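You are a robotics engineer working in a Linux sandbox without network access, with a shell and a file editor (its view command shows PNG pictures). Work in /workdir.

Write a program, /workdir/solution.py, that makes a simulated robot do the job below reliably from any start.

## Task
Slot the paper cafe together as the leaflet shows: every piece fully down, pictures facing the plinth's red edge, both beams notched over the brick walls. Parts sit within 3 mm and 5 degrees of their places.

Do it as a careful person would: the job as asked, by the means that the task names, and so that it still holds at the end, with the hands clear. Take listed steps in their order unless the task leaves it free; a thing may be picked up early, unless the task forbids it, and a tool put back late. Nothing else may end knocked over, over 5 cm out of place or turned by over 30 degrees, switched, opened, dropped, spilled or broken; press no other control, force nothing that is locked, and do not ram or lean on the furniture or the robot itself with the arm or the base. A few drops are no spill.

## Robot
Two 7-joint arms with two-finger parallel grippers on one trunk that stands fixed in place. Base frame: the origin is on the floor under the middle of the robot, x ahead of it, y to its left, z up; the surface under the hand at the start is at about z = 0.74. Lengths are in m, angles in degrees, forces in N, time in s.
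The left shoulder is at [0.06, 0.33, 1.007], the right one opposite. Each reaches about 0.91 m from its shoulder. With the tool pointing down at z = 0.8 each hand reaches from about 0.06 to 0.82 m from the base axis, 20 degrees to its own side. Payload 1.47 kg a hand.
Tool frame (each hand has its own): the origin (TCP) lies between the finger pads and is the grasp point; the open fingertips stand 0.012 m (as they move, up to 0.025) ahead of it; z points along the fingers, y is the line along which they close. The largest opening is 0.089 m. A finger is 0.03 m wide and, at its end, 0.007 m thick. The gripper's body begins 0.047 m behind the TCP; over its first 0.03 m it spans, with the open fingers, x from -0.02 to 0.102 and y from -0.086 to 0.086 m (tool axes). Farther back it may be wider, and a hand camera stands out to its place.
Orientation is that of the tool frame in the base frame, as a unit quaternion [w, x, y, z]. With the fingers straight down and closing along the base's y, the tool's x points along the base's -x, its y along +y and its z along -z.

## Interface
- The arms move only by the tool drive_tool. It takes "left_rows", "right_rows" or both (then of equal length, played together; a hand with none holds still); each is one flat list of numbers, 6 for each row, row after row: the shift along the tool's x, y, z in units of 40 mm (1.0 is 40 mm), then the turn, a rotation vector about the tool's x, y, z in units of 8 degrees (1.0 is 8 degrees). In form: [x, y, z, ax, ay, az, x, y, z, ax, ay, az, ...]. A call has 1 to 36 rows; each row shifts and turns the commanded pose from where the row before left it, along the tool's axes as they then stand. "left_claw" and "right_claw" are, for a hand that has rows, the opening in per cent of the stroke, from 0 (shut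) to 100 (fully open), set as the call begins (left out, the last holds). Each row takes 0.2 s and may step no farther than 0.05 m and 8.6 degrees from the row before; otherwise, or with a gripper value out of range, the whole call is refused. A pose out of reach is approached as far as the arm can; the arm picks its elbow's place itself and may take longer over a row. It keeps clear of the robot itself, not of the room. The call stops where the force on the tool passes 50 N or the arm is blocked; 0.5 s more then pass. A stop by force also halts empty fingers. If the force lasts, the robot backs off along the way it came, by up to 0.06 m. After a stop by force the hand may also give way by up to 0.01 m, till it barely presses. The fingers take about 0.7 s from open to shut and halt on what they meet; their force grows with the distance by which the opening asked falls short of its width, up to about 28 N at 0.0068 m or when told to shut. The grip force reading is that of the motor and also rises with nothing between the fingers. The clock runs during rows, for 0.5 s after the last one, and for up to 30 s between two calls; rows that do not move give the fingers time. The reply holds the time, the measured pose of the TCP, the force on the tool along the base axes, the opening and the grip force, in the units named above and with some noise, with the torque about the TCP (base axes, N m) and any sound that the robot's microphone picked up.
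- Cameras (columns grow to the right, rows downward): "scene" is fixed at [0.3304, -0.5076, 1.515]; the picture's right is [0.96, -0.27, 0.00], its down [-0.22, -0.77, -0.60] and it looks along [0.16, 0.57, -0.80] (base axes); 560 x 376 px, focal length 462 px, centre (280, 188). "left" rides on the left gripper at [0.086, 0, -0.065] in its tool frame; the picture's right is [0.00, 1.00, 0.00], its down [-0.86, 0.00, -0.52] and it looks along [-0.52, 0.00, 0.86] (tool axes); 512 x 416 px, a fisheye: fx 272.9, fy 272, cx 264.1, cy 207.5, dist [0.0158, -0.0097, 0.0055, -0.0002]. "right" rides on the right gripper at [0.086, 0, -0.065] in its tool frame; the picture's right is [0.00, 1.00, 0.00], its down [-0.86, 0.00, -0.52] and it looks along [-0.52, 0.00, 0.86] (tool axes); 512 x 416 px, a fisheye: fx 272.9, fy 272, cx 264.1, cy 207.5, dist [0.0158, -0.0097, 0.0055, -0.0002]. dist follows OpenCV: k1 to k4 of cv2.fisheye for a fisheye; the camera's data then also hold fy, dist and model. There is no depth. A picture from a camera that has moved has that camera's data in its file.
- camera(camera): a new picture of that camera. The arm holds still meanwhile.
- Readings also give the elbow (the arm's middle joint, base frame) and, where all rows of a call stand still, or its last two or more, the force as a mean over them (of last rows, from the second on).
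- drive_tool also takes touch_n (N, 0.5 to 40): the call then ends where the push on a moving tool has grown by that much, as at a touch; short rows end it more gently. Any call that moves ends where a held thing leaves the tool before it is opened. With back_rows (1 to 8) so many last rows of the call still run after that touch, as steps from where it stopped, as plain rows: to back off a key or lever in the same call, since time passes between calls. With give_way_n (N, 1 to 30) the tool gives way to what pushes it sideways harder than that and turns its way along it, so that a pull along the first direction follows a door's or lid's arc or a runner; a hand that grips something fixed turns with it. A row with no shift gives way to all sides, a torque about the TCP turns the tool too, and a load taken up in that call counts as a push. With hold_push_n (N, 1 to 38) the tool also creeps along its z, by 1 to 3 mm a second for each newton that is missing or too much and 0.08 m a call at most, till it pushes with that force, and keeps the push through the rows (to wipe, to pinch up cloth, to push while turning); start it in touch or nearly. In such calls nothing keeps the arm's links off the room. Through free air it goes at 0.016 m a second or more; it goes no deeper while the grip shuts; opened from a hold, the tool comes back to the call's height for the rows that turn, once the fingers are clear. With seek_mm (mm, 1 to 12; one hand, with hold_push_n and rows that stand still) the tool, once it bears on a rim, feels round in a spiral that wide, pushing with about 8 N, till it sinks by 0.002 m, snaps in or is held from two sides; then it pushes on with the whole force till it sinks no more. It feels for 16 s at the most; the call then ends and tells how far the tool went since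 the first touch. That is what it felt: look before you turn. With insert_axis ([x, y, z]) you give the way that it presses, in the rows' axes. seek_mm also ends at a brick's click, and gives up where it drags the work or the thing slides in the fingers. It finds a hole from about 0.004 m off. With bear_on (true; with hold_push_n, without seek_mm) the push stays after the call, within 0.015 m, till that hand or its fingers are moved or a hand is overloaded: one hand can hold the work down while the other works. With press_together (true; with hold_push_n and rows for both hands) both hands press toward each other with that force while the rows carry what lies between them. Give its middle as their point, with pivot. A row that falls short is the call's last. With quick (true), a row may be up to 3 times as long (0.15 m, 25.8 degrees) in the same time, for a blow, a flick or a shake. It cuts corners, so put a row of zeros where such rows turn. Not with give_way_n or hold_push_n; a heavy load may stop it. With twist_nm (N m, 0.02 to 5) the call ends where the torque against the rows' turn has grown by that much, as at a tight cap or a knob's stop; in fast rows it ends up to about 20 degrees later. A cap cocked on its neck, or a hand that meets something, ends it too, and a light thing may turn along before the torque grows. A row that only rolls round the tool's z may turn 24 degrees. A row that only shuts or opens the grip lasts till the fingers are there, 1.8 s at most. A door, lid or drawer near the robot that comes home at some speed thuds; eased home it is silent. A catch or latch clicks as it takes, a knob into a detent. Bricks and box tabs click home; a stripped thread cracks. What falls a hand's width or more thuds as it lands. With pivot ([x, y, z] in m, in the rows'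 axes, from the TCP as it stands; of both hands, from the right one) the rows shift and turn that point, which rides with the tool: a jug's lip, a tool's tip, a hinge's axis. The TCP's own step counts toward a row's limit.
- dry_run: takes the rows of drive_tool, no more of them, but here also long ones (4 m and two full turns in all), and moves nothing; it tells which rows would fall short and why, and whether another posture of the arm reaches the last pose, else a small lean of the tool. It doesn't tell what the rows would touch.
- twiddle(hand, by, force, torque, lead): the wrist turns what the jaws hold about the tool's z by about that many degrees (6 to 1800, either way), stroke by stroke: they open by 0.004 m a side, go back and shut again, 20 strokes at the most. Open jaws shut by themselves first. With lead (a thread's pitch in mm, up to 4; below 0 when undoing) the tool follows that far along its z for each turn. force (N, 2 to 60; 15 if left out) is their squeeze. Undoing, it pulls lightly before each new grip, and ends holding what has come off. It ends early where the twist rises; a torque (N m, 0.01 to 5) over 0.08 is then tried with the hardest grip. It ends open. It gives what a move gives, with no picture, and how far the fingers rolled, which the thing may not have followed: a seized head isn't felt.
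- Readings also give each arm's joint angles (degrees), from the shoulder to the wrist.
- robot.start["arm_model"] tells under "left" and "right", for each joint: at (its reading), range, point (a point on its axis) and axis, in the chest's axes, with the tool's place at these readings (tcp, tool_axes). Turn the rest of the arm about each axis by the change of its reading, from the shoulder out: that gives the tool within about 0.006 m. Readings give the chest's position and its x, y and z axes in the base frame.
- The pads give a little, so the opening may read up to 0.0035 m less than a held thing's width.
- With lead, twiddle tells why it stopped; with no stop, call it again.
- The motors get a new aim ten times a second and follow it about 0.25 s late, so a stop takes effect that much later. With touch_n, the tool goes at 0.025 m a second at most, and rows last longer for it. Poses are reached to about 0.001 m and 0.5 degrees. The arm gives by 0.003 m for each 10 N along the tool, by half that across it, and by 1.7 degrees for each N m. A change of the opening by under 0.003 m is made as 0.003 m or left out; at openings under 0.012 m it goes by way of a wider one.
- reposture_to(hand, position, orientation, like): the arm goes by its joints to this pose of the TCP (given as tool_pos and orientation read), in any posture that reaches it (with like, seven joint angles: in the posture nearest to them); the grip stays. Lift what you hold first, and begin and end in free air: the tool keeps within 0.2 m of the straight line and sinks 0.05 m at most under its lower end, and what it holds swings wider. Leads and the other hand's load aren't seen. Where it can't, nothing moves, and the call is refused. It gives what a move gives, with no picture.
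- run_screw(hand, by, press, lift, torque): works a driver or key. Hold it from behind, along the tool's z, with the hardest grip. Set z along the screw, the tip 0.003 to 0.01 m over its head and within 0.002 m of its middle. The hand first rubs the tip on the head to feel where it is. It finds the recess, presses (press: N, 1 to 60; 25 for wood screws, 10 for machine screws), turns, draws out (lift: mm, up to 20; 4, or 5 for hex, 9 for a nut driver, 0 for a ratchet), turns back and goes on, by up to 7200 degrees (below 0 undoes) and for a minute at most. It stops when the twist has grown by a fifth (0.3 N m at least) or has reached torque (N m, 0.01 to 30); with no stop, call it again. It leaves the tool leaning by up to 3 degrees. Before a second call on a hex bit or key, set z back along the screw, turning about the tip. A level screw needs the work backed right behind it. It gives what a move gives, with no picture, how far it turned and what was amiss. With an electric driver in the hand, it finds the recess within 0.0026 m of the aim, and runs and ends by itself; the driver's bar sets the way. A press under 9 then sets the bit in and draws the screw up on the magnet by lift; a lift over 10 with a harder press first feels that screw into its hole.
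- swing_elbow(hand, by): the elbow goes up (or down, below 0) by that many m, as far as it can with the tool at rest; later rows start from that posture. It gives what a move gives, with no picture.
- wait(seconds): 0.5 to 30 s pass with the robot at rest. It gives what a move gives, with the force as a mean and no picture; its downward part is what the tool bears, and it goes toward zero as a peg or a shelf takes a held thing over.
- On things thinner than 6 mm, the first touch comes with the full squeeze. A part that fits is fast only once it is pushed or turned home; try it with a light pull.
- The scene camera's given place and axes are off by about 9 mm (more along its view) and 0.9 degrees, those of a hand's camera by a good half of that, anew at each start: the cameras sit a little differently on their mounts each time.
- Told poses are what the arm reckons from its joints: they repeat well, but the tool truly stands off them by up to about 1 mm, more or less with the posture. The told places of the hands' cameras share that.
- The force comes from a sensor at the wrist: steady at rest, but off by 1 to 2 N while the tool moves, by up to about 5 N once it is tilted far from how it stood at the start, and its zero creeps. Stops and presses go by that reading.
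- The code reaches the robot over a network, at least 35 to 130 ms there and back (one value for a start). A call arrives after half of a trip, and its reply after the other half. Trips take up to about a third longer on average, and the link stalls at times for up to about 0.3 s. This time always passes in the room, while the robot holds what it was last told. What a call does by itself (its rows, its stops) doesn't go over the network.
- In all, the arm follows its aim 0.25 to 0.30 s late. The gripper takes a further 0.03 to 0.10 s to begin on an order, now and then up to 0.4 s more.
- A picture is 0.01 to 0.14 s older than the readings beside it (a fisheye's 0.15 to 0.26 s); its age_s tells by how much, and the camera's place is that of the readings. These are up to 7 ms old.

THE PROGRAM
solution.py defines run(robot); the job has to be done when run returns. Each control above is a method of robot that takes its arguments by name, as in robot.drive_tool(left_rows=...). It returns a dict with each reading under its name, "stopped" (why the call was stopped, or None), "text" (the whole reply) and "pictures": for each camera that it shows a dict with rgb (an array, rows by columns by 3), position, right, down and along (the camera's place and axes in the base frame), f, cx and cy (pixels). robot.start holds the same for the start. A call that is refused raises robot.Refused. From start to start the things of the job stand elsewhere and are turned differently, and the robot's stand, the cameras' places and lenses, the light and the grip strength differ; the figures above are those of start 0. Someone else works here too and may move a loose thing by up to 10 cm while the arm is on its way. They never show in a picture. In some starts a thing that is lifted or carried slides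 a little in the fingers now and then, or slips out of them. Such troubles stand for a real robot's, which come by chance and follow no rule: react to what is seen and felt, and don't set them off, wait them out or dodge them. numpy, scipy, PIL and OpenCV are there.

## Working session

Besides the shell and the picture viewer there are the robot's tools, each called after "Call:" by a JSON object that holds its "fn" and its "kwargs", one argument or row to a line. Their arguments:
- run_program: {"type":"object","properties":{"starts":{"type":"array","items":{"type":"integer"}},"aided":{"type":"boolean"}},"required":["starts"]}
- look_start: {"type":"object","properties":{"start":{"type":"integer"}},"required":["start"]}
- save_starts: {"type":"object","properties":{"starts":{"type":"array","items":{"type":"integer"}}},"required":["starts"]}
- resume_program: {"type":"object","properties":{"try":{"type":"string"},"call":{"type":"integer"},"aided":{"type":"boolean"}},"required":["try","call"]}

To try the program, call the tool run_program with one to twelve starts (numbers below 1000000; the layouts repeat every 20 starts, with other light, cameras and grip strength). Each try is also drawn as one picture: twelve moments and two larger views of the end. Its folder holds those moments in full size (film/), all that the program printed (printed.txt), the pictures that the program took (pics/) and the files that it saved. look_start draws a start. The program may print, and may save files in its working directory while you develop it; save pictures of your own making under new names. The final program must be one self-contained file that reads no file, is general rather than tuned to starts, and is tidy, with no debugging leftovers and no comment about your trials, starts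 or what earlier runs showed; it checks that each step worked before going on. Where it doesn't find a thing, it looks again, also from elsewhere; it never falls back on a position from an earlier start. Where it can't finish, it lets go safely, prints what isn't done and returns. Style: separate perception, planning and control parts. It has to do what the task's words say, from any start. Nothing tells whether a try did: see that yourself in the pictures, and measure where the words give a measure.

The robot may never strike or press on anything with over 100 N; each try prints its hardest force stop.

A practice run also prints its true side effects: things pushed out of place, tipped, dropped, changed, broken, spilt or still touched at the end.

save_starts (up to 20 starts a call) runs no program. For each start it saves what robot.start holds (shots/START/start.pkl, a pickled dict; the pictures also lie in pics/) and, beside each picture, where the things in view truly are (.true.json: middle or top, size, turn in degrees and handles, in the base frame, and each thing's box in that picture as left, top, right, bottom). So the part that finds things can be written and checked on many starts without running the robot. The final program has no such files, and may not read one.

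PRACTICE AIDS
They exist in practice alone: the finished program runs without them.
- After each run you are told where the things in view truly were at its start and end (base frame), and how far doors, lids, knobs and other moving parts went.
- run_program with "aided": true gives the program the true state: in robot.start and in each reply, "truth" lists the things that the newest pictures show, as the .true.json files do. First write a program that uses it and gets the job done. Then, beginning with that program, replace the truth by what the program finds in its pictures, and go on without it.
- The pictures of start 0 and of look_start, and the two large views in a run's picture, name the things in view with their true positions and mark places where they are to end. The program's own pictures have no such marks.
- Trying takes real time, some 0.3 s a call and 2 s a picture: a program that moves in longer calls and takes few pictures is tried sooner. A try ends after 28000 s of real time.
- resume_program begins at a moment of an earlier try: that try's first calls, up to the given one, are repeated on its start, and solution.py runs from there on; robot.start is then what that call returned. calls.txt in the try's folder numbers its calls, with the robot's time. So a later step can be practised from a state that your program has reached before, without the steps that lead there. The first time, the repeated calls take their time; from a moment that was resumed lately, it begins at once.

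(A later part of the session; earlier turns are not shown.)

View /workdir/view/c15.png

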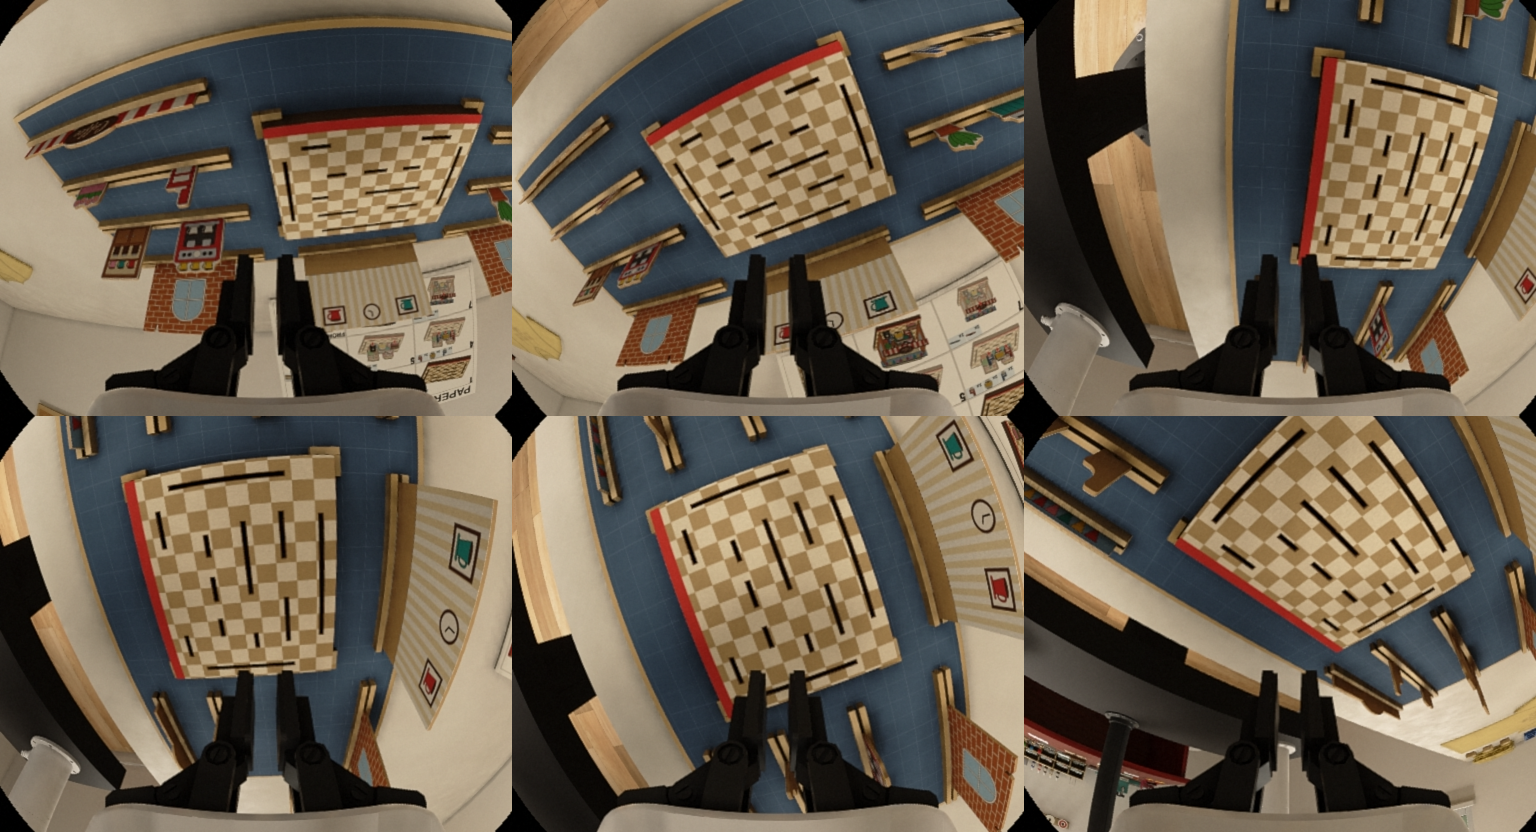

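View /workdir/view/grip.png

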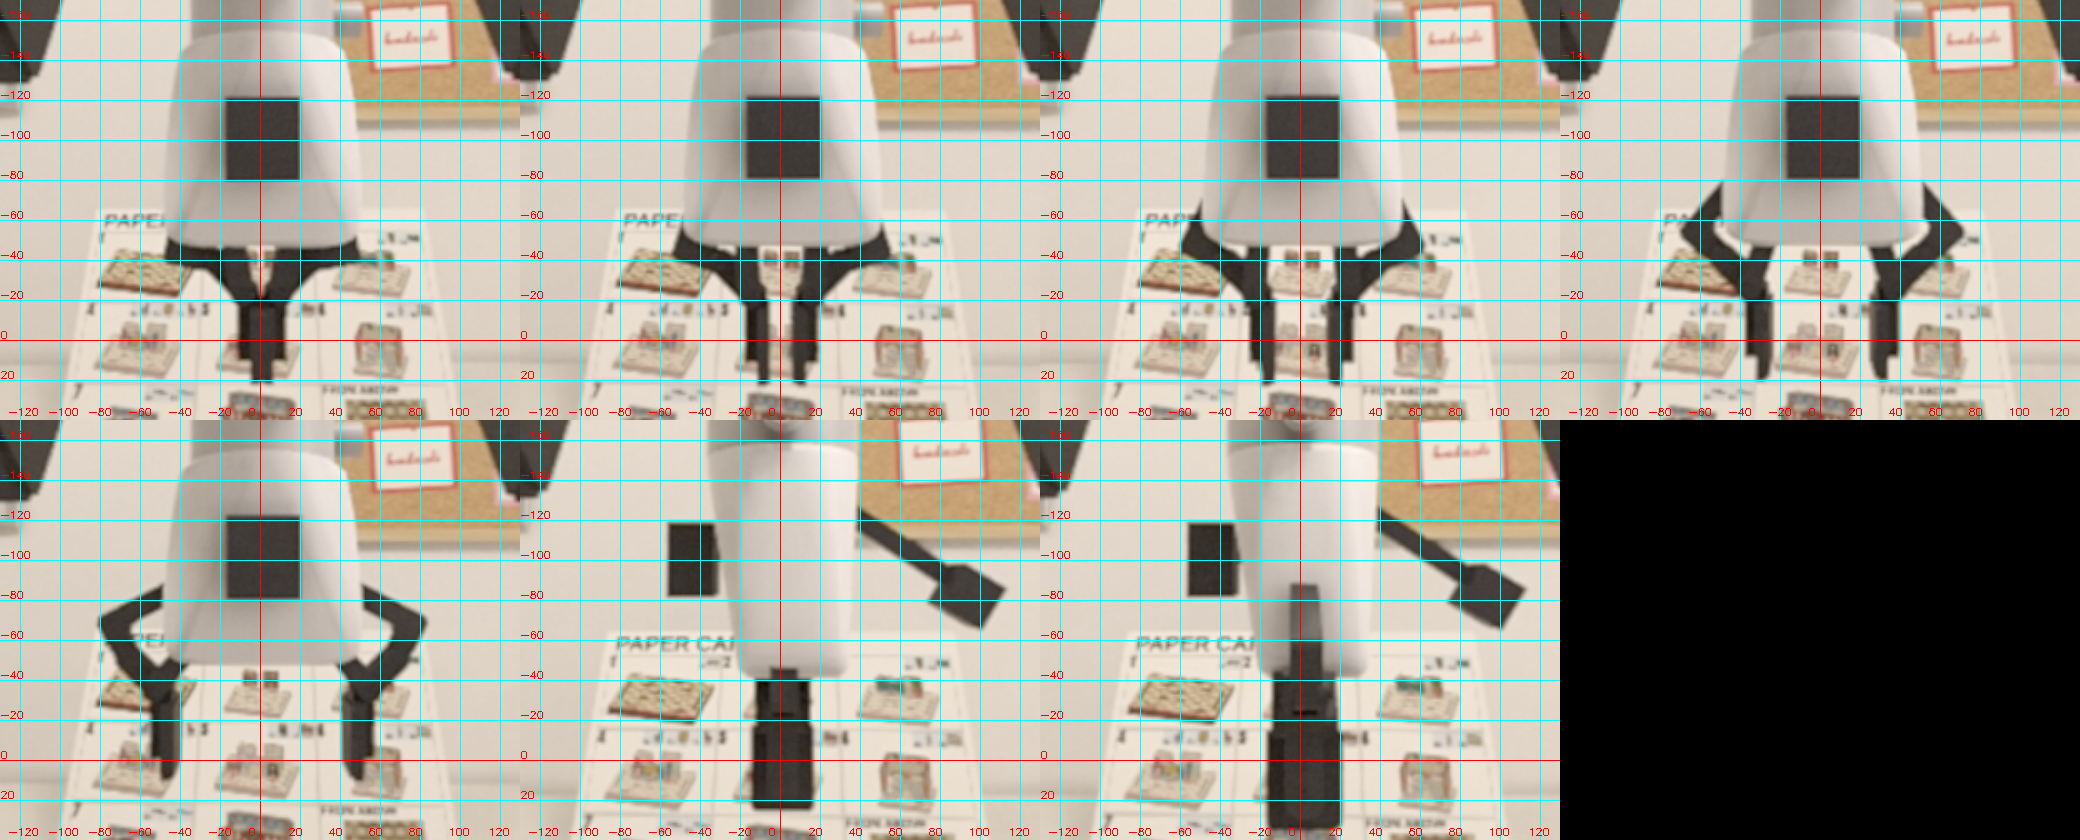

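```bash
cd /workdir; ls; ls dev runs view; cat dev/proto.py
```

```text
dev
pics
runs
shots
solution.py
start0
view
dev:
base.py
cal.py
drop1.py
ex1.py
ex2.py
ex3.py
ex4.py
ex5.py
proto.py
stat1.py
stat2.py
t1.py
t2.py
t3.py
t4.py
t5.py
t6.py
t7.py
t8.py
t9.py

runs:
002_start11
003_start0
004_start0
005_start0
006_start0
007_start12
008_start14
009_start10
010_start1
010_start12
010_start2
010_start3
011_start2
011_start23
011_start3
012_start14
012_start15
012_start9

view:
a.png
all_right.png
all_scene.png
beams.png
c15.png
comp.png
done.png
drop14.png
drop9.png
grip.png
s0_left.png
s0_right.png
s0_scene.png
show.png
import pickle
import numpy as np
import cv2
from scipy.optimize import least_squares
from scipy.spatial.transform import Rotation
np.set_printoptions(precision=2, suppress=True, linewidth=200)
MM = 0.001

def pose(position=(0, 0, 0), turn=(0, 0, 0)):
    T = np.eye(4); T[:3, 3] = position
    T[:3, :3] = Rotation.from_rotvec(turn, degrees=True).as_matrix()
    return T
def unpose(T):
    return np.r_[T[:3, 3], Rotation.from_matrix(T[:3, :3]).as_rotvec(degrees=True)]
inv = np.linalg.inv
def apply(T, P): return np.asarray(P) @ T[:3, :3].T + T[:3, 3]
def raised(T, dz): return pose((0, 0, dz)) @ T
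def blend(A, B, k):
    d = unpose(inv(A) @ B) * k
    return A @ pose(d[:3], d[3:])
DOWN = pose(turn=(0, 180, 0))

class View:
    def __init__(self, pic, tool):
        self.rgb = pic['rgb']; self.focal = np.array([pic['f'], pic.get('fy', pic['f'])]); self.centre = np.array([pic['cx'], pic['cy']]); self.dist = pic.get('dist')
        self.told = np.eye(4); self.told[:3, :3] = Rotation.from_matrix(np.column_stack([pic['right'], pic['down'], pic['along']])).as_matrix(); self.told[:3, 3] = pic['position']
        self.tool = tool
    def pixels(self, Q):
        r = np.hypot(Q[..., 0], Q[..., 1]) + 1e-12; th = np.arctan2(r, Q[..., 2])
        s = th * np.polyval([*self.dist[::-1], 1.0], th * th) / r
        return Q[..., :2] * s[..., None] * self.focal + self.centre
    def sample(self, Q):
        uv = self.pixels(Q).astype(np.float32)
        return cv2.remap(self.rgb, uv[..., 0], uv[..., 1], cv2.INTER_LINEAR)

def corners(view, T, reach, res=0.4 * MM):
    n = int(4.5 * MM / res); s = int(reach / res)
    g = np.arange(-n, n + 1); tpl = cv2.GaussianBlur(np.outer(np.sign(g), np.sign(g)).astype(np.float32), (0, 0), 1.5)
    g = np.arange(-n - s, n + s + 1) * res
    grid = np.stack([*np.meshgrid(g, g, indexing='ij'), np.zeros((len(g), len(g)))], -1)
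    P, U = [], []
    for i in range(-3, 5):
        for j in range(-5, 6):
            c = np.array([i * 0.015, j * 0.015, 0])
            m = cv2.matchTemplate(view.sample(apply(T, grid + c)).astype(np.float32).mean(2), tpl * (-1) ** (i + j), cv2.TM_CCOEFF_NORMED)
            a, b = np.unravel_index(m.argmax(), m.shape)
            if m[a, b] < 0.88 or min(a, b) == 0 or max(a, b) == 2 * s: continue
            da = 0.5 * (m[a - 1, b] - m[a + 1, b]) / (m[a - 1, b] - 2 * m[a, b] + m[a + 1, b])
            db = 0.5 * (m[a, b - 1] - m[a, b + 1]) / (m[a, b - 1] - 2 * m[a, b] + m[a, b + 1])
            P.append(c); U.append(view.pixels(apply(T, c + [(a + da - s) * res, (b + db - s) * res, 0])))
    return np.array(P), np.array(U)

def pnp(view, T):
    best = max((corners(view, T @ pose((dx, dy, 0)), 4 * MM) for dx, dy in [(0, 0), (.007, 0), (-.007, 0), (0, .007), (0, -.007)]), key=lambda o: len(o[0]))
    P, U = best
    for it in range(2):
        r = least_squares(lambda d: (view.pixels(apply(T @ pose(d[:3], d[3:]), P)) - U).ravel(), np.zeros(6), loss='soft_l1', f_scale=0.2, x_scale=[1e-3] * 3 + [.3] * 3)
        T = T @ pose(r.x[:3], r.x[3:])
        P, U = corners(view, T, 1.6 * MM)
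    return T, P, U

class Arm:
    def __init__(self, rig, name):
        self.rig = rig; self.name = name; self.s = 1 if name == 'left' else -1
        self.resync()
    def read(self, key): return self.rig.last[f'{self.name}_{key}']
    @property
    def pose(self):
        w, x, y, z = self.read('orientation')
        T = np.eye(4); T[:3, :3] = Rotation.from_quat([x, y, z, w]).as_matrix(); T[:3, 3] = self.read('tool_pos')
        return T
    def resync(self, doubt=1.0): self.aim = self.pose; self.doubt = doubt
    def drive(self, goals, claw=None, step=0.045, still=0, contact=False, **kw):
        rows = []; at = self.aim; travel = 0
        for G in goals:
            d = unpose(inv(at) @ G); dist = np.linalg.norm(d[:3]); travel += dist
            roll = np.linalg.norm(d[3:5]) < 1e-3 and dist < 1e-6
            n = int(max(1, np.ceil(dist / step), np.ceil(np.linalg.norm(d[3:]) / 8.4)))
            A = at
            for k in range(1, n + 1):
                B = blend(A, G, k / n); d = unpose(inv(at) @ B); at = B
                rows.append(np.r_[d[:3] / 0.04, d[3:] / 8])
        rows += [np.zeros(6)] * still
        if claw is not None: kw[self.name + '_claw'] = claw
        for i in range(0, len(rows), 36):
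            r = self.rig.last = self.rig.robot.drive_tool(**{self.name + '_rows': np.ravel(rows[i:i + 36]).tolist()}, **kw)
            self.rig.calls += 1
            if r['stopped']:
                self.resync(0.1 if 'measured one' in r['stopped'] else 1.0)
                if 'as was asked' not in r['stopped']: print('  !!', self.rig.calls, r['t'], r['stopped'], self.pose[:3, 3] * 1000)
                return r['stopped']
        self.aim = at
        if not contact:
            if np.linalg.norm(self.pose[:3, 3] - at[:3, 3]) > 1.8 * MM:
                print('  off', self.name, (self.pose[:3, 3] - at[:3, 3]) * 1000, at[:3, 3] * 1000); self.resync()
            else:
                self.doubt += (travel / 0.15) ** 2; k = self.doubt / (self.doubt + 1)
                self.aim = blend(self.aim, self.pose, k); self.doubt *= 1 - k
    def look(self, tag=''):
        got = self.rig.robot.camera(camera=self.name); self.rig.calls += 1
        pic = got['pictures'][self.name]
        self.rig.shots.append(dict(pic, tag=tag, cam=self.name, reading={k: v for k, v in self.rig.last.items() if k != 'pictures'}, truth=got.get('truth')))
        return View(pic, self.pose)

class Rig:
    def __init__(self, robot):
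        self.robot = robot; self.last = robot.start; self.shots = []; self.calls = 0
        self.arms = [Arm(self, 'left'), Arm(self, 'right')]

KIT = {  # rail x, y, height, grip y, grip z, slot x, y, z, yaw
 'espresso': (30, -175, 72, 0, 48, 36, 36, -12, 0), 'dresser': (30, -265, 79, 0, 55, 36, -34, -12, 0),
 'counter': (30, 255, 59, 0, 36, 9, 20, -12, 0), 'plant': (30, 160, 65, 0, 38, 9, -52, -12, 0),
 'bluechair': (-45, 160, 54, 0, 24, -19, -37, -12, 0), 'table': (-45, 290, 50, 0, 26, -19, -2, -12, 0),
 'redchair': (-45, -165, 55, 0, 24, -19, 33, -12, 0), 'flowers': (-45, -270, 40, 0, 20, -52, 50, -12, 0),
 'chalkboard': (-45, 222, 49, 0, 26, -52, -54, -12, 0),
 'brickL': (120, 222, 112, 0, 85, 0, 80, -12, 90), 'brickR': (120, -222, 112, 0, 85, 0, -80, -12, 90), 'striped': (127, 0, 112, 0, 85, 64, 0, -12, 0),
 'bunting': (-110, 222, 27, 0, 14, 40, 0, 80, 0), 'awning': (-110, -222, 38, 0, 16, -40, 0, 80, 0)}

def home(arm): return pose((0.33, arm.s * 0.30, 1.03), (0, 0, arm.s * 30)) @ DOWN

def calibrate(arm, P0):
    obs = []
    for x, y, z, yaw, tilt in [(-.07, .09, .13, 10, -20), (.01, .0, .15, 25, 0), (-.09, .01, .12, 85, 0), (.02, .02, .12, 95, 0), (-.02, .06, .10, 110, 22),
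                               (-.03, -.02, .12, 135, -18), (-.03, .09, .13, 170, 0), (-.01, .0, .12, 200, 15)]:
        arm.drive([P0 @ pose((x, arm.s * y, z), (0, 0, arm.s * yaw)) @ pose(turn=(0, tilt, 0)) @ DOWN], claw=12, still=1)
        v = arm.look('cal'); T, P, U = pnp(v, inv(v.told) @ P0); obs.append((v, T, len(P)))
    X0 = inv(v.tool) @ v.told
    W = np.array([.25 * MM] * 3 + [.15, .15, .08])
    def f(x):
        X = X0 @ pose(x[:3], x[3:6]); Pl = P0 @ pose(x[6:9], (0, 0, x[9]))
        return np.concatenate([unpose(inv(Pl) @ v.tool @ X @ T) / W for v, T, n in obs])
    r = least_squares(f, np.zeros(10), x_scale='jac'); x = r.x
    arm.X = X0 @ pose(x[:3], x[3:6]); arm.plinth = P0 @ pose(x[6:9], (0, 0, x[9]))
    print(arm.name, 'mount', x[:3] * 1000, x[3:6], 'plinth', x[6:9] * 1000, round(x[9], 2), 'rms', np.sqrt(np.mean(r.fun.reshape(-1, 6) ** 2, 0)), [o[2] for o in obs])
    arm.drive([P0 @ pose((-0.05, 0, .2), (0, 0, arm.s * 110)) @ DOWN, home(arm)])

def refind(arm, tag):
    v = arm.look(tag); C = v.tool @ arm.X
    P, U = corners(v, inv(C) @ arm.plinth, 3 * MM)
    r = least_squares(lambda d: (v.pixels(apply(inv(C) @ arm.plinth @ pose(d[:3], (0, 0, d[3])), P)) - U).ravel(), np.zeros(4), loss='soft_l1', f_scale=0.2, x_scale='jac')
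    print('  refind', len(P), r.x[:3] * 1000, round(r.x[3], 2), round(np.sqrt(np.mean(r.fun ** 2)), 2))
    arm.plinth = arm.plinth @ pose(r.x[:3], (0, 0, r.x[3]))

def insert(arm, S, G, depth, name):
    """S: seated piece pose, G: tool in piece frame"""
    def where(): return (inv(S) @ arm.pose @ inv(G))[:3, 3] * 1000
    log = []
    for dx in (0, 0.5, -0.5, 1.0, -1.0, 0.25, -0.25, 1.5, -1.5, 0.75, -0.75):
        at = lambda z: S @ pose((dx * MM, 0, z * MM)) @ G
        arm.drive([at(depth + 2.5)], step=0.02)
        stop = arm.drive([at(depth - 4)], step=1.3 * MM, touch_n=4, contact=True)
        log.append(where())
        if not stop or where()[2] < depth - 2.5:
            stop = arm.drive([at(-2)], step=2 * MM, touch_n=5, contact=True)
            log.append(where())
            if where()[2] < 1.5: break
    print(name, 'pokes', *log, 'F', arm.read('force'), 'call', arm.rig.calls)

def run(robot):
    rig = Rig(robot)
    t = [t for t in robot.start['truth'] if 'plinth' in t['name']][0]
    P0 = pose(np.array(t['centre']) + [0, 0, 0.008])
    for arm in sorted(rig.arms, key=lambda a: a.read('joint angles')[6]):
        H = home(arm); x, y, z, w = Rotation.from_matrix(H[:3, :3]).as_quat()
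        rig.last = robot.reposture_to(hand=arm.name, position=H[:3, 3].tolist(), orientation=[w, x, y, z], like=[20, -30, -10, 135, 0, 70, -130]); arm.resync(); rig.calls += 1
    for arm in rig.arms: calibrate(arm, P0)
    for name, (rx, ry, h, gy, gz, sx, sy, sz, syaw) in KIT.items():
        def reach(a): return max(np.linalg.norm(apply(P0, np.array(q) * MM)[:2] - [0.06, a.s * 0.33]) for q in ((rx, ry, 0), (sx, sy, 0)))
        arm, other = sorted(rig.arms, key=lambda a: reach(a) - 0.02 * a.s * np.sign(ry))
        G = pose((0, gy * MM, (gz + 25) * MM), (0, 0, arm.s * 90)) @ DOWN
        Rl = arm.plinth @ pose((rx * MM, ry * MM, -0.016)); S = arm.plinth @ pose(np.array([sx, sy, sz]) * MM, (0, 0, arm.s * syaw))
        top = lambda T, z: raised(T, arm.plinth[2, 3] + z - T[2, 3])
        clear = 0.12 if h > 100 or sz > 0 else 0.08
        if np.linalg.norm(other.pose[:3, 3] - home(other)[:3, 3]) > 0.01: other.drive([raised(other.aim, 0.04), home(other)])
        arm.drive([top(Rl, 0.13) @ G, raised(Rl, h * MM - gz * MM + 0.01) @ G], claw=12)
        arm.drive([Rl @ G], step=0.015)
        arm.drive([], claw=0, still=3, contact=True)
        depth = 12 if sz < 0 else 20
        hover = raised(S, (depth + 10) * MM)
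        stop = arm.drive([raised(Rl, 0.02) @ G], step=0.01) or arm.drive([top(Rl, clear) @ G, top(S, clear) @ G, hover @ G])
        if stop or arm.read('finger_gap') < 0.002:
            print(name, 'LOST'); arm.look(name + '_lost'); arm.drive([top(arm.aim, 0.25)]); arm.look(name + '_lost')
            print([(t['name'], t['centre'], t['yaw'], t['tilt']) for t in rig.shots[-1]['truth'] if t['tilt'] != 0 or abs(t['yaw'] + 90) > 2]); continue
        a = other.s * (45 if syaw else 15)
        aimp = apply(P0, (sx * MM, sy * MM, 0))
        cam = aimp + [-0.225 * np.cos(np.radians(a)), 0.225 * np.sin(np.radians(a)), 0.13 if sz < 0 else 0.17]
        O = pose(cam, (0, 0, -a * 0.6)) @ pose(turn=(0, -28, 0)) @ DOWN @ pose((-0.086, 0, 0.064))
        other.drive([raised(O, 0.04), O], claw=100, still=1)
        other.look(name); refind(arm, name + '_own')
        S = arm.plinth @ pose(np.array([sx, sy, sz]) * MM, (0, 0, arm.s * syaw))
        near = min(rig.shots[-2]['truth'], key=lambda t: np.linalg.norm(t['centre'] - apply(arm.pose @ inv(G), (0, 0, h * MM / 2))))
        print('  inhand', near['name'], apply(G @ inv(arm.pose), near['centre']) * 1000 - [0, 0, h / 2], near['tilt'])
        insert(arm, S, G, depth, name)
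        arm.drive([], claw=12, still=3, contact=True)
        arm.drive([raised(arm.aim, 0.04)], step=0.02)
        arm.drive([top(arm.aim, 0.22)])
        other.look(name + '_done')
        arm.drive([home(arm)])
    pickle.dump(rig.shots, open('shots.pkl', 'wb'))
```

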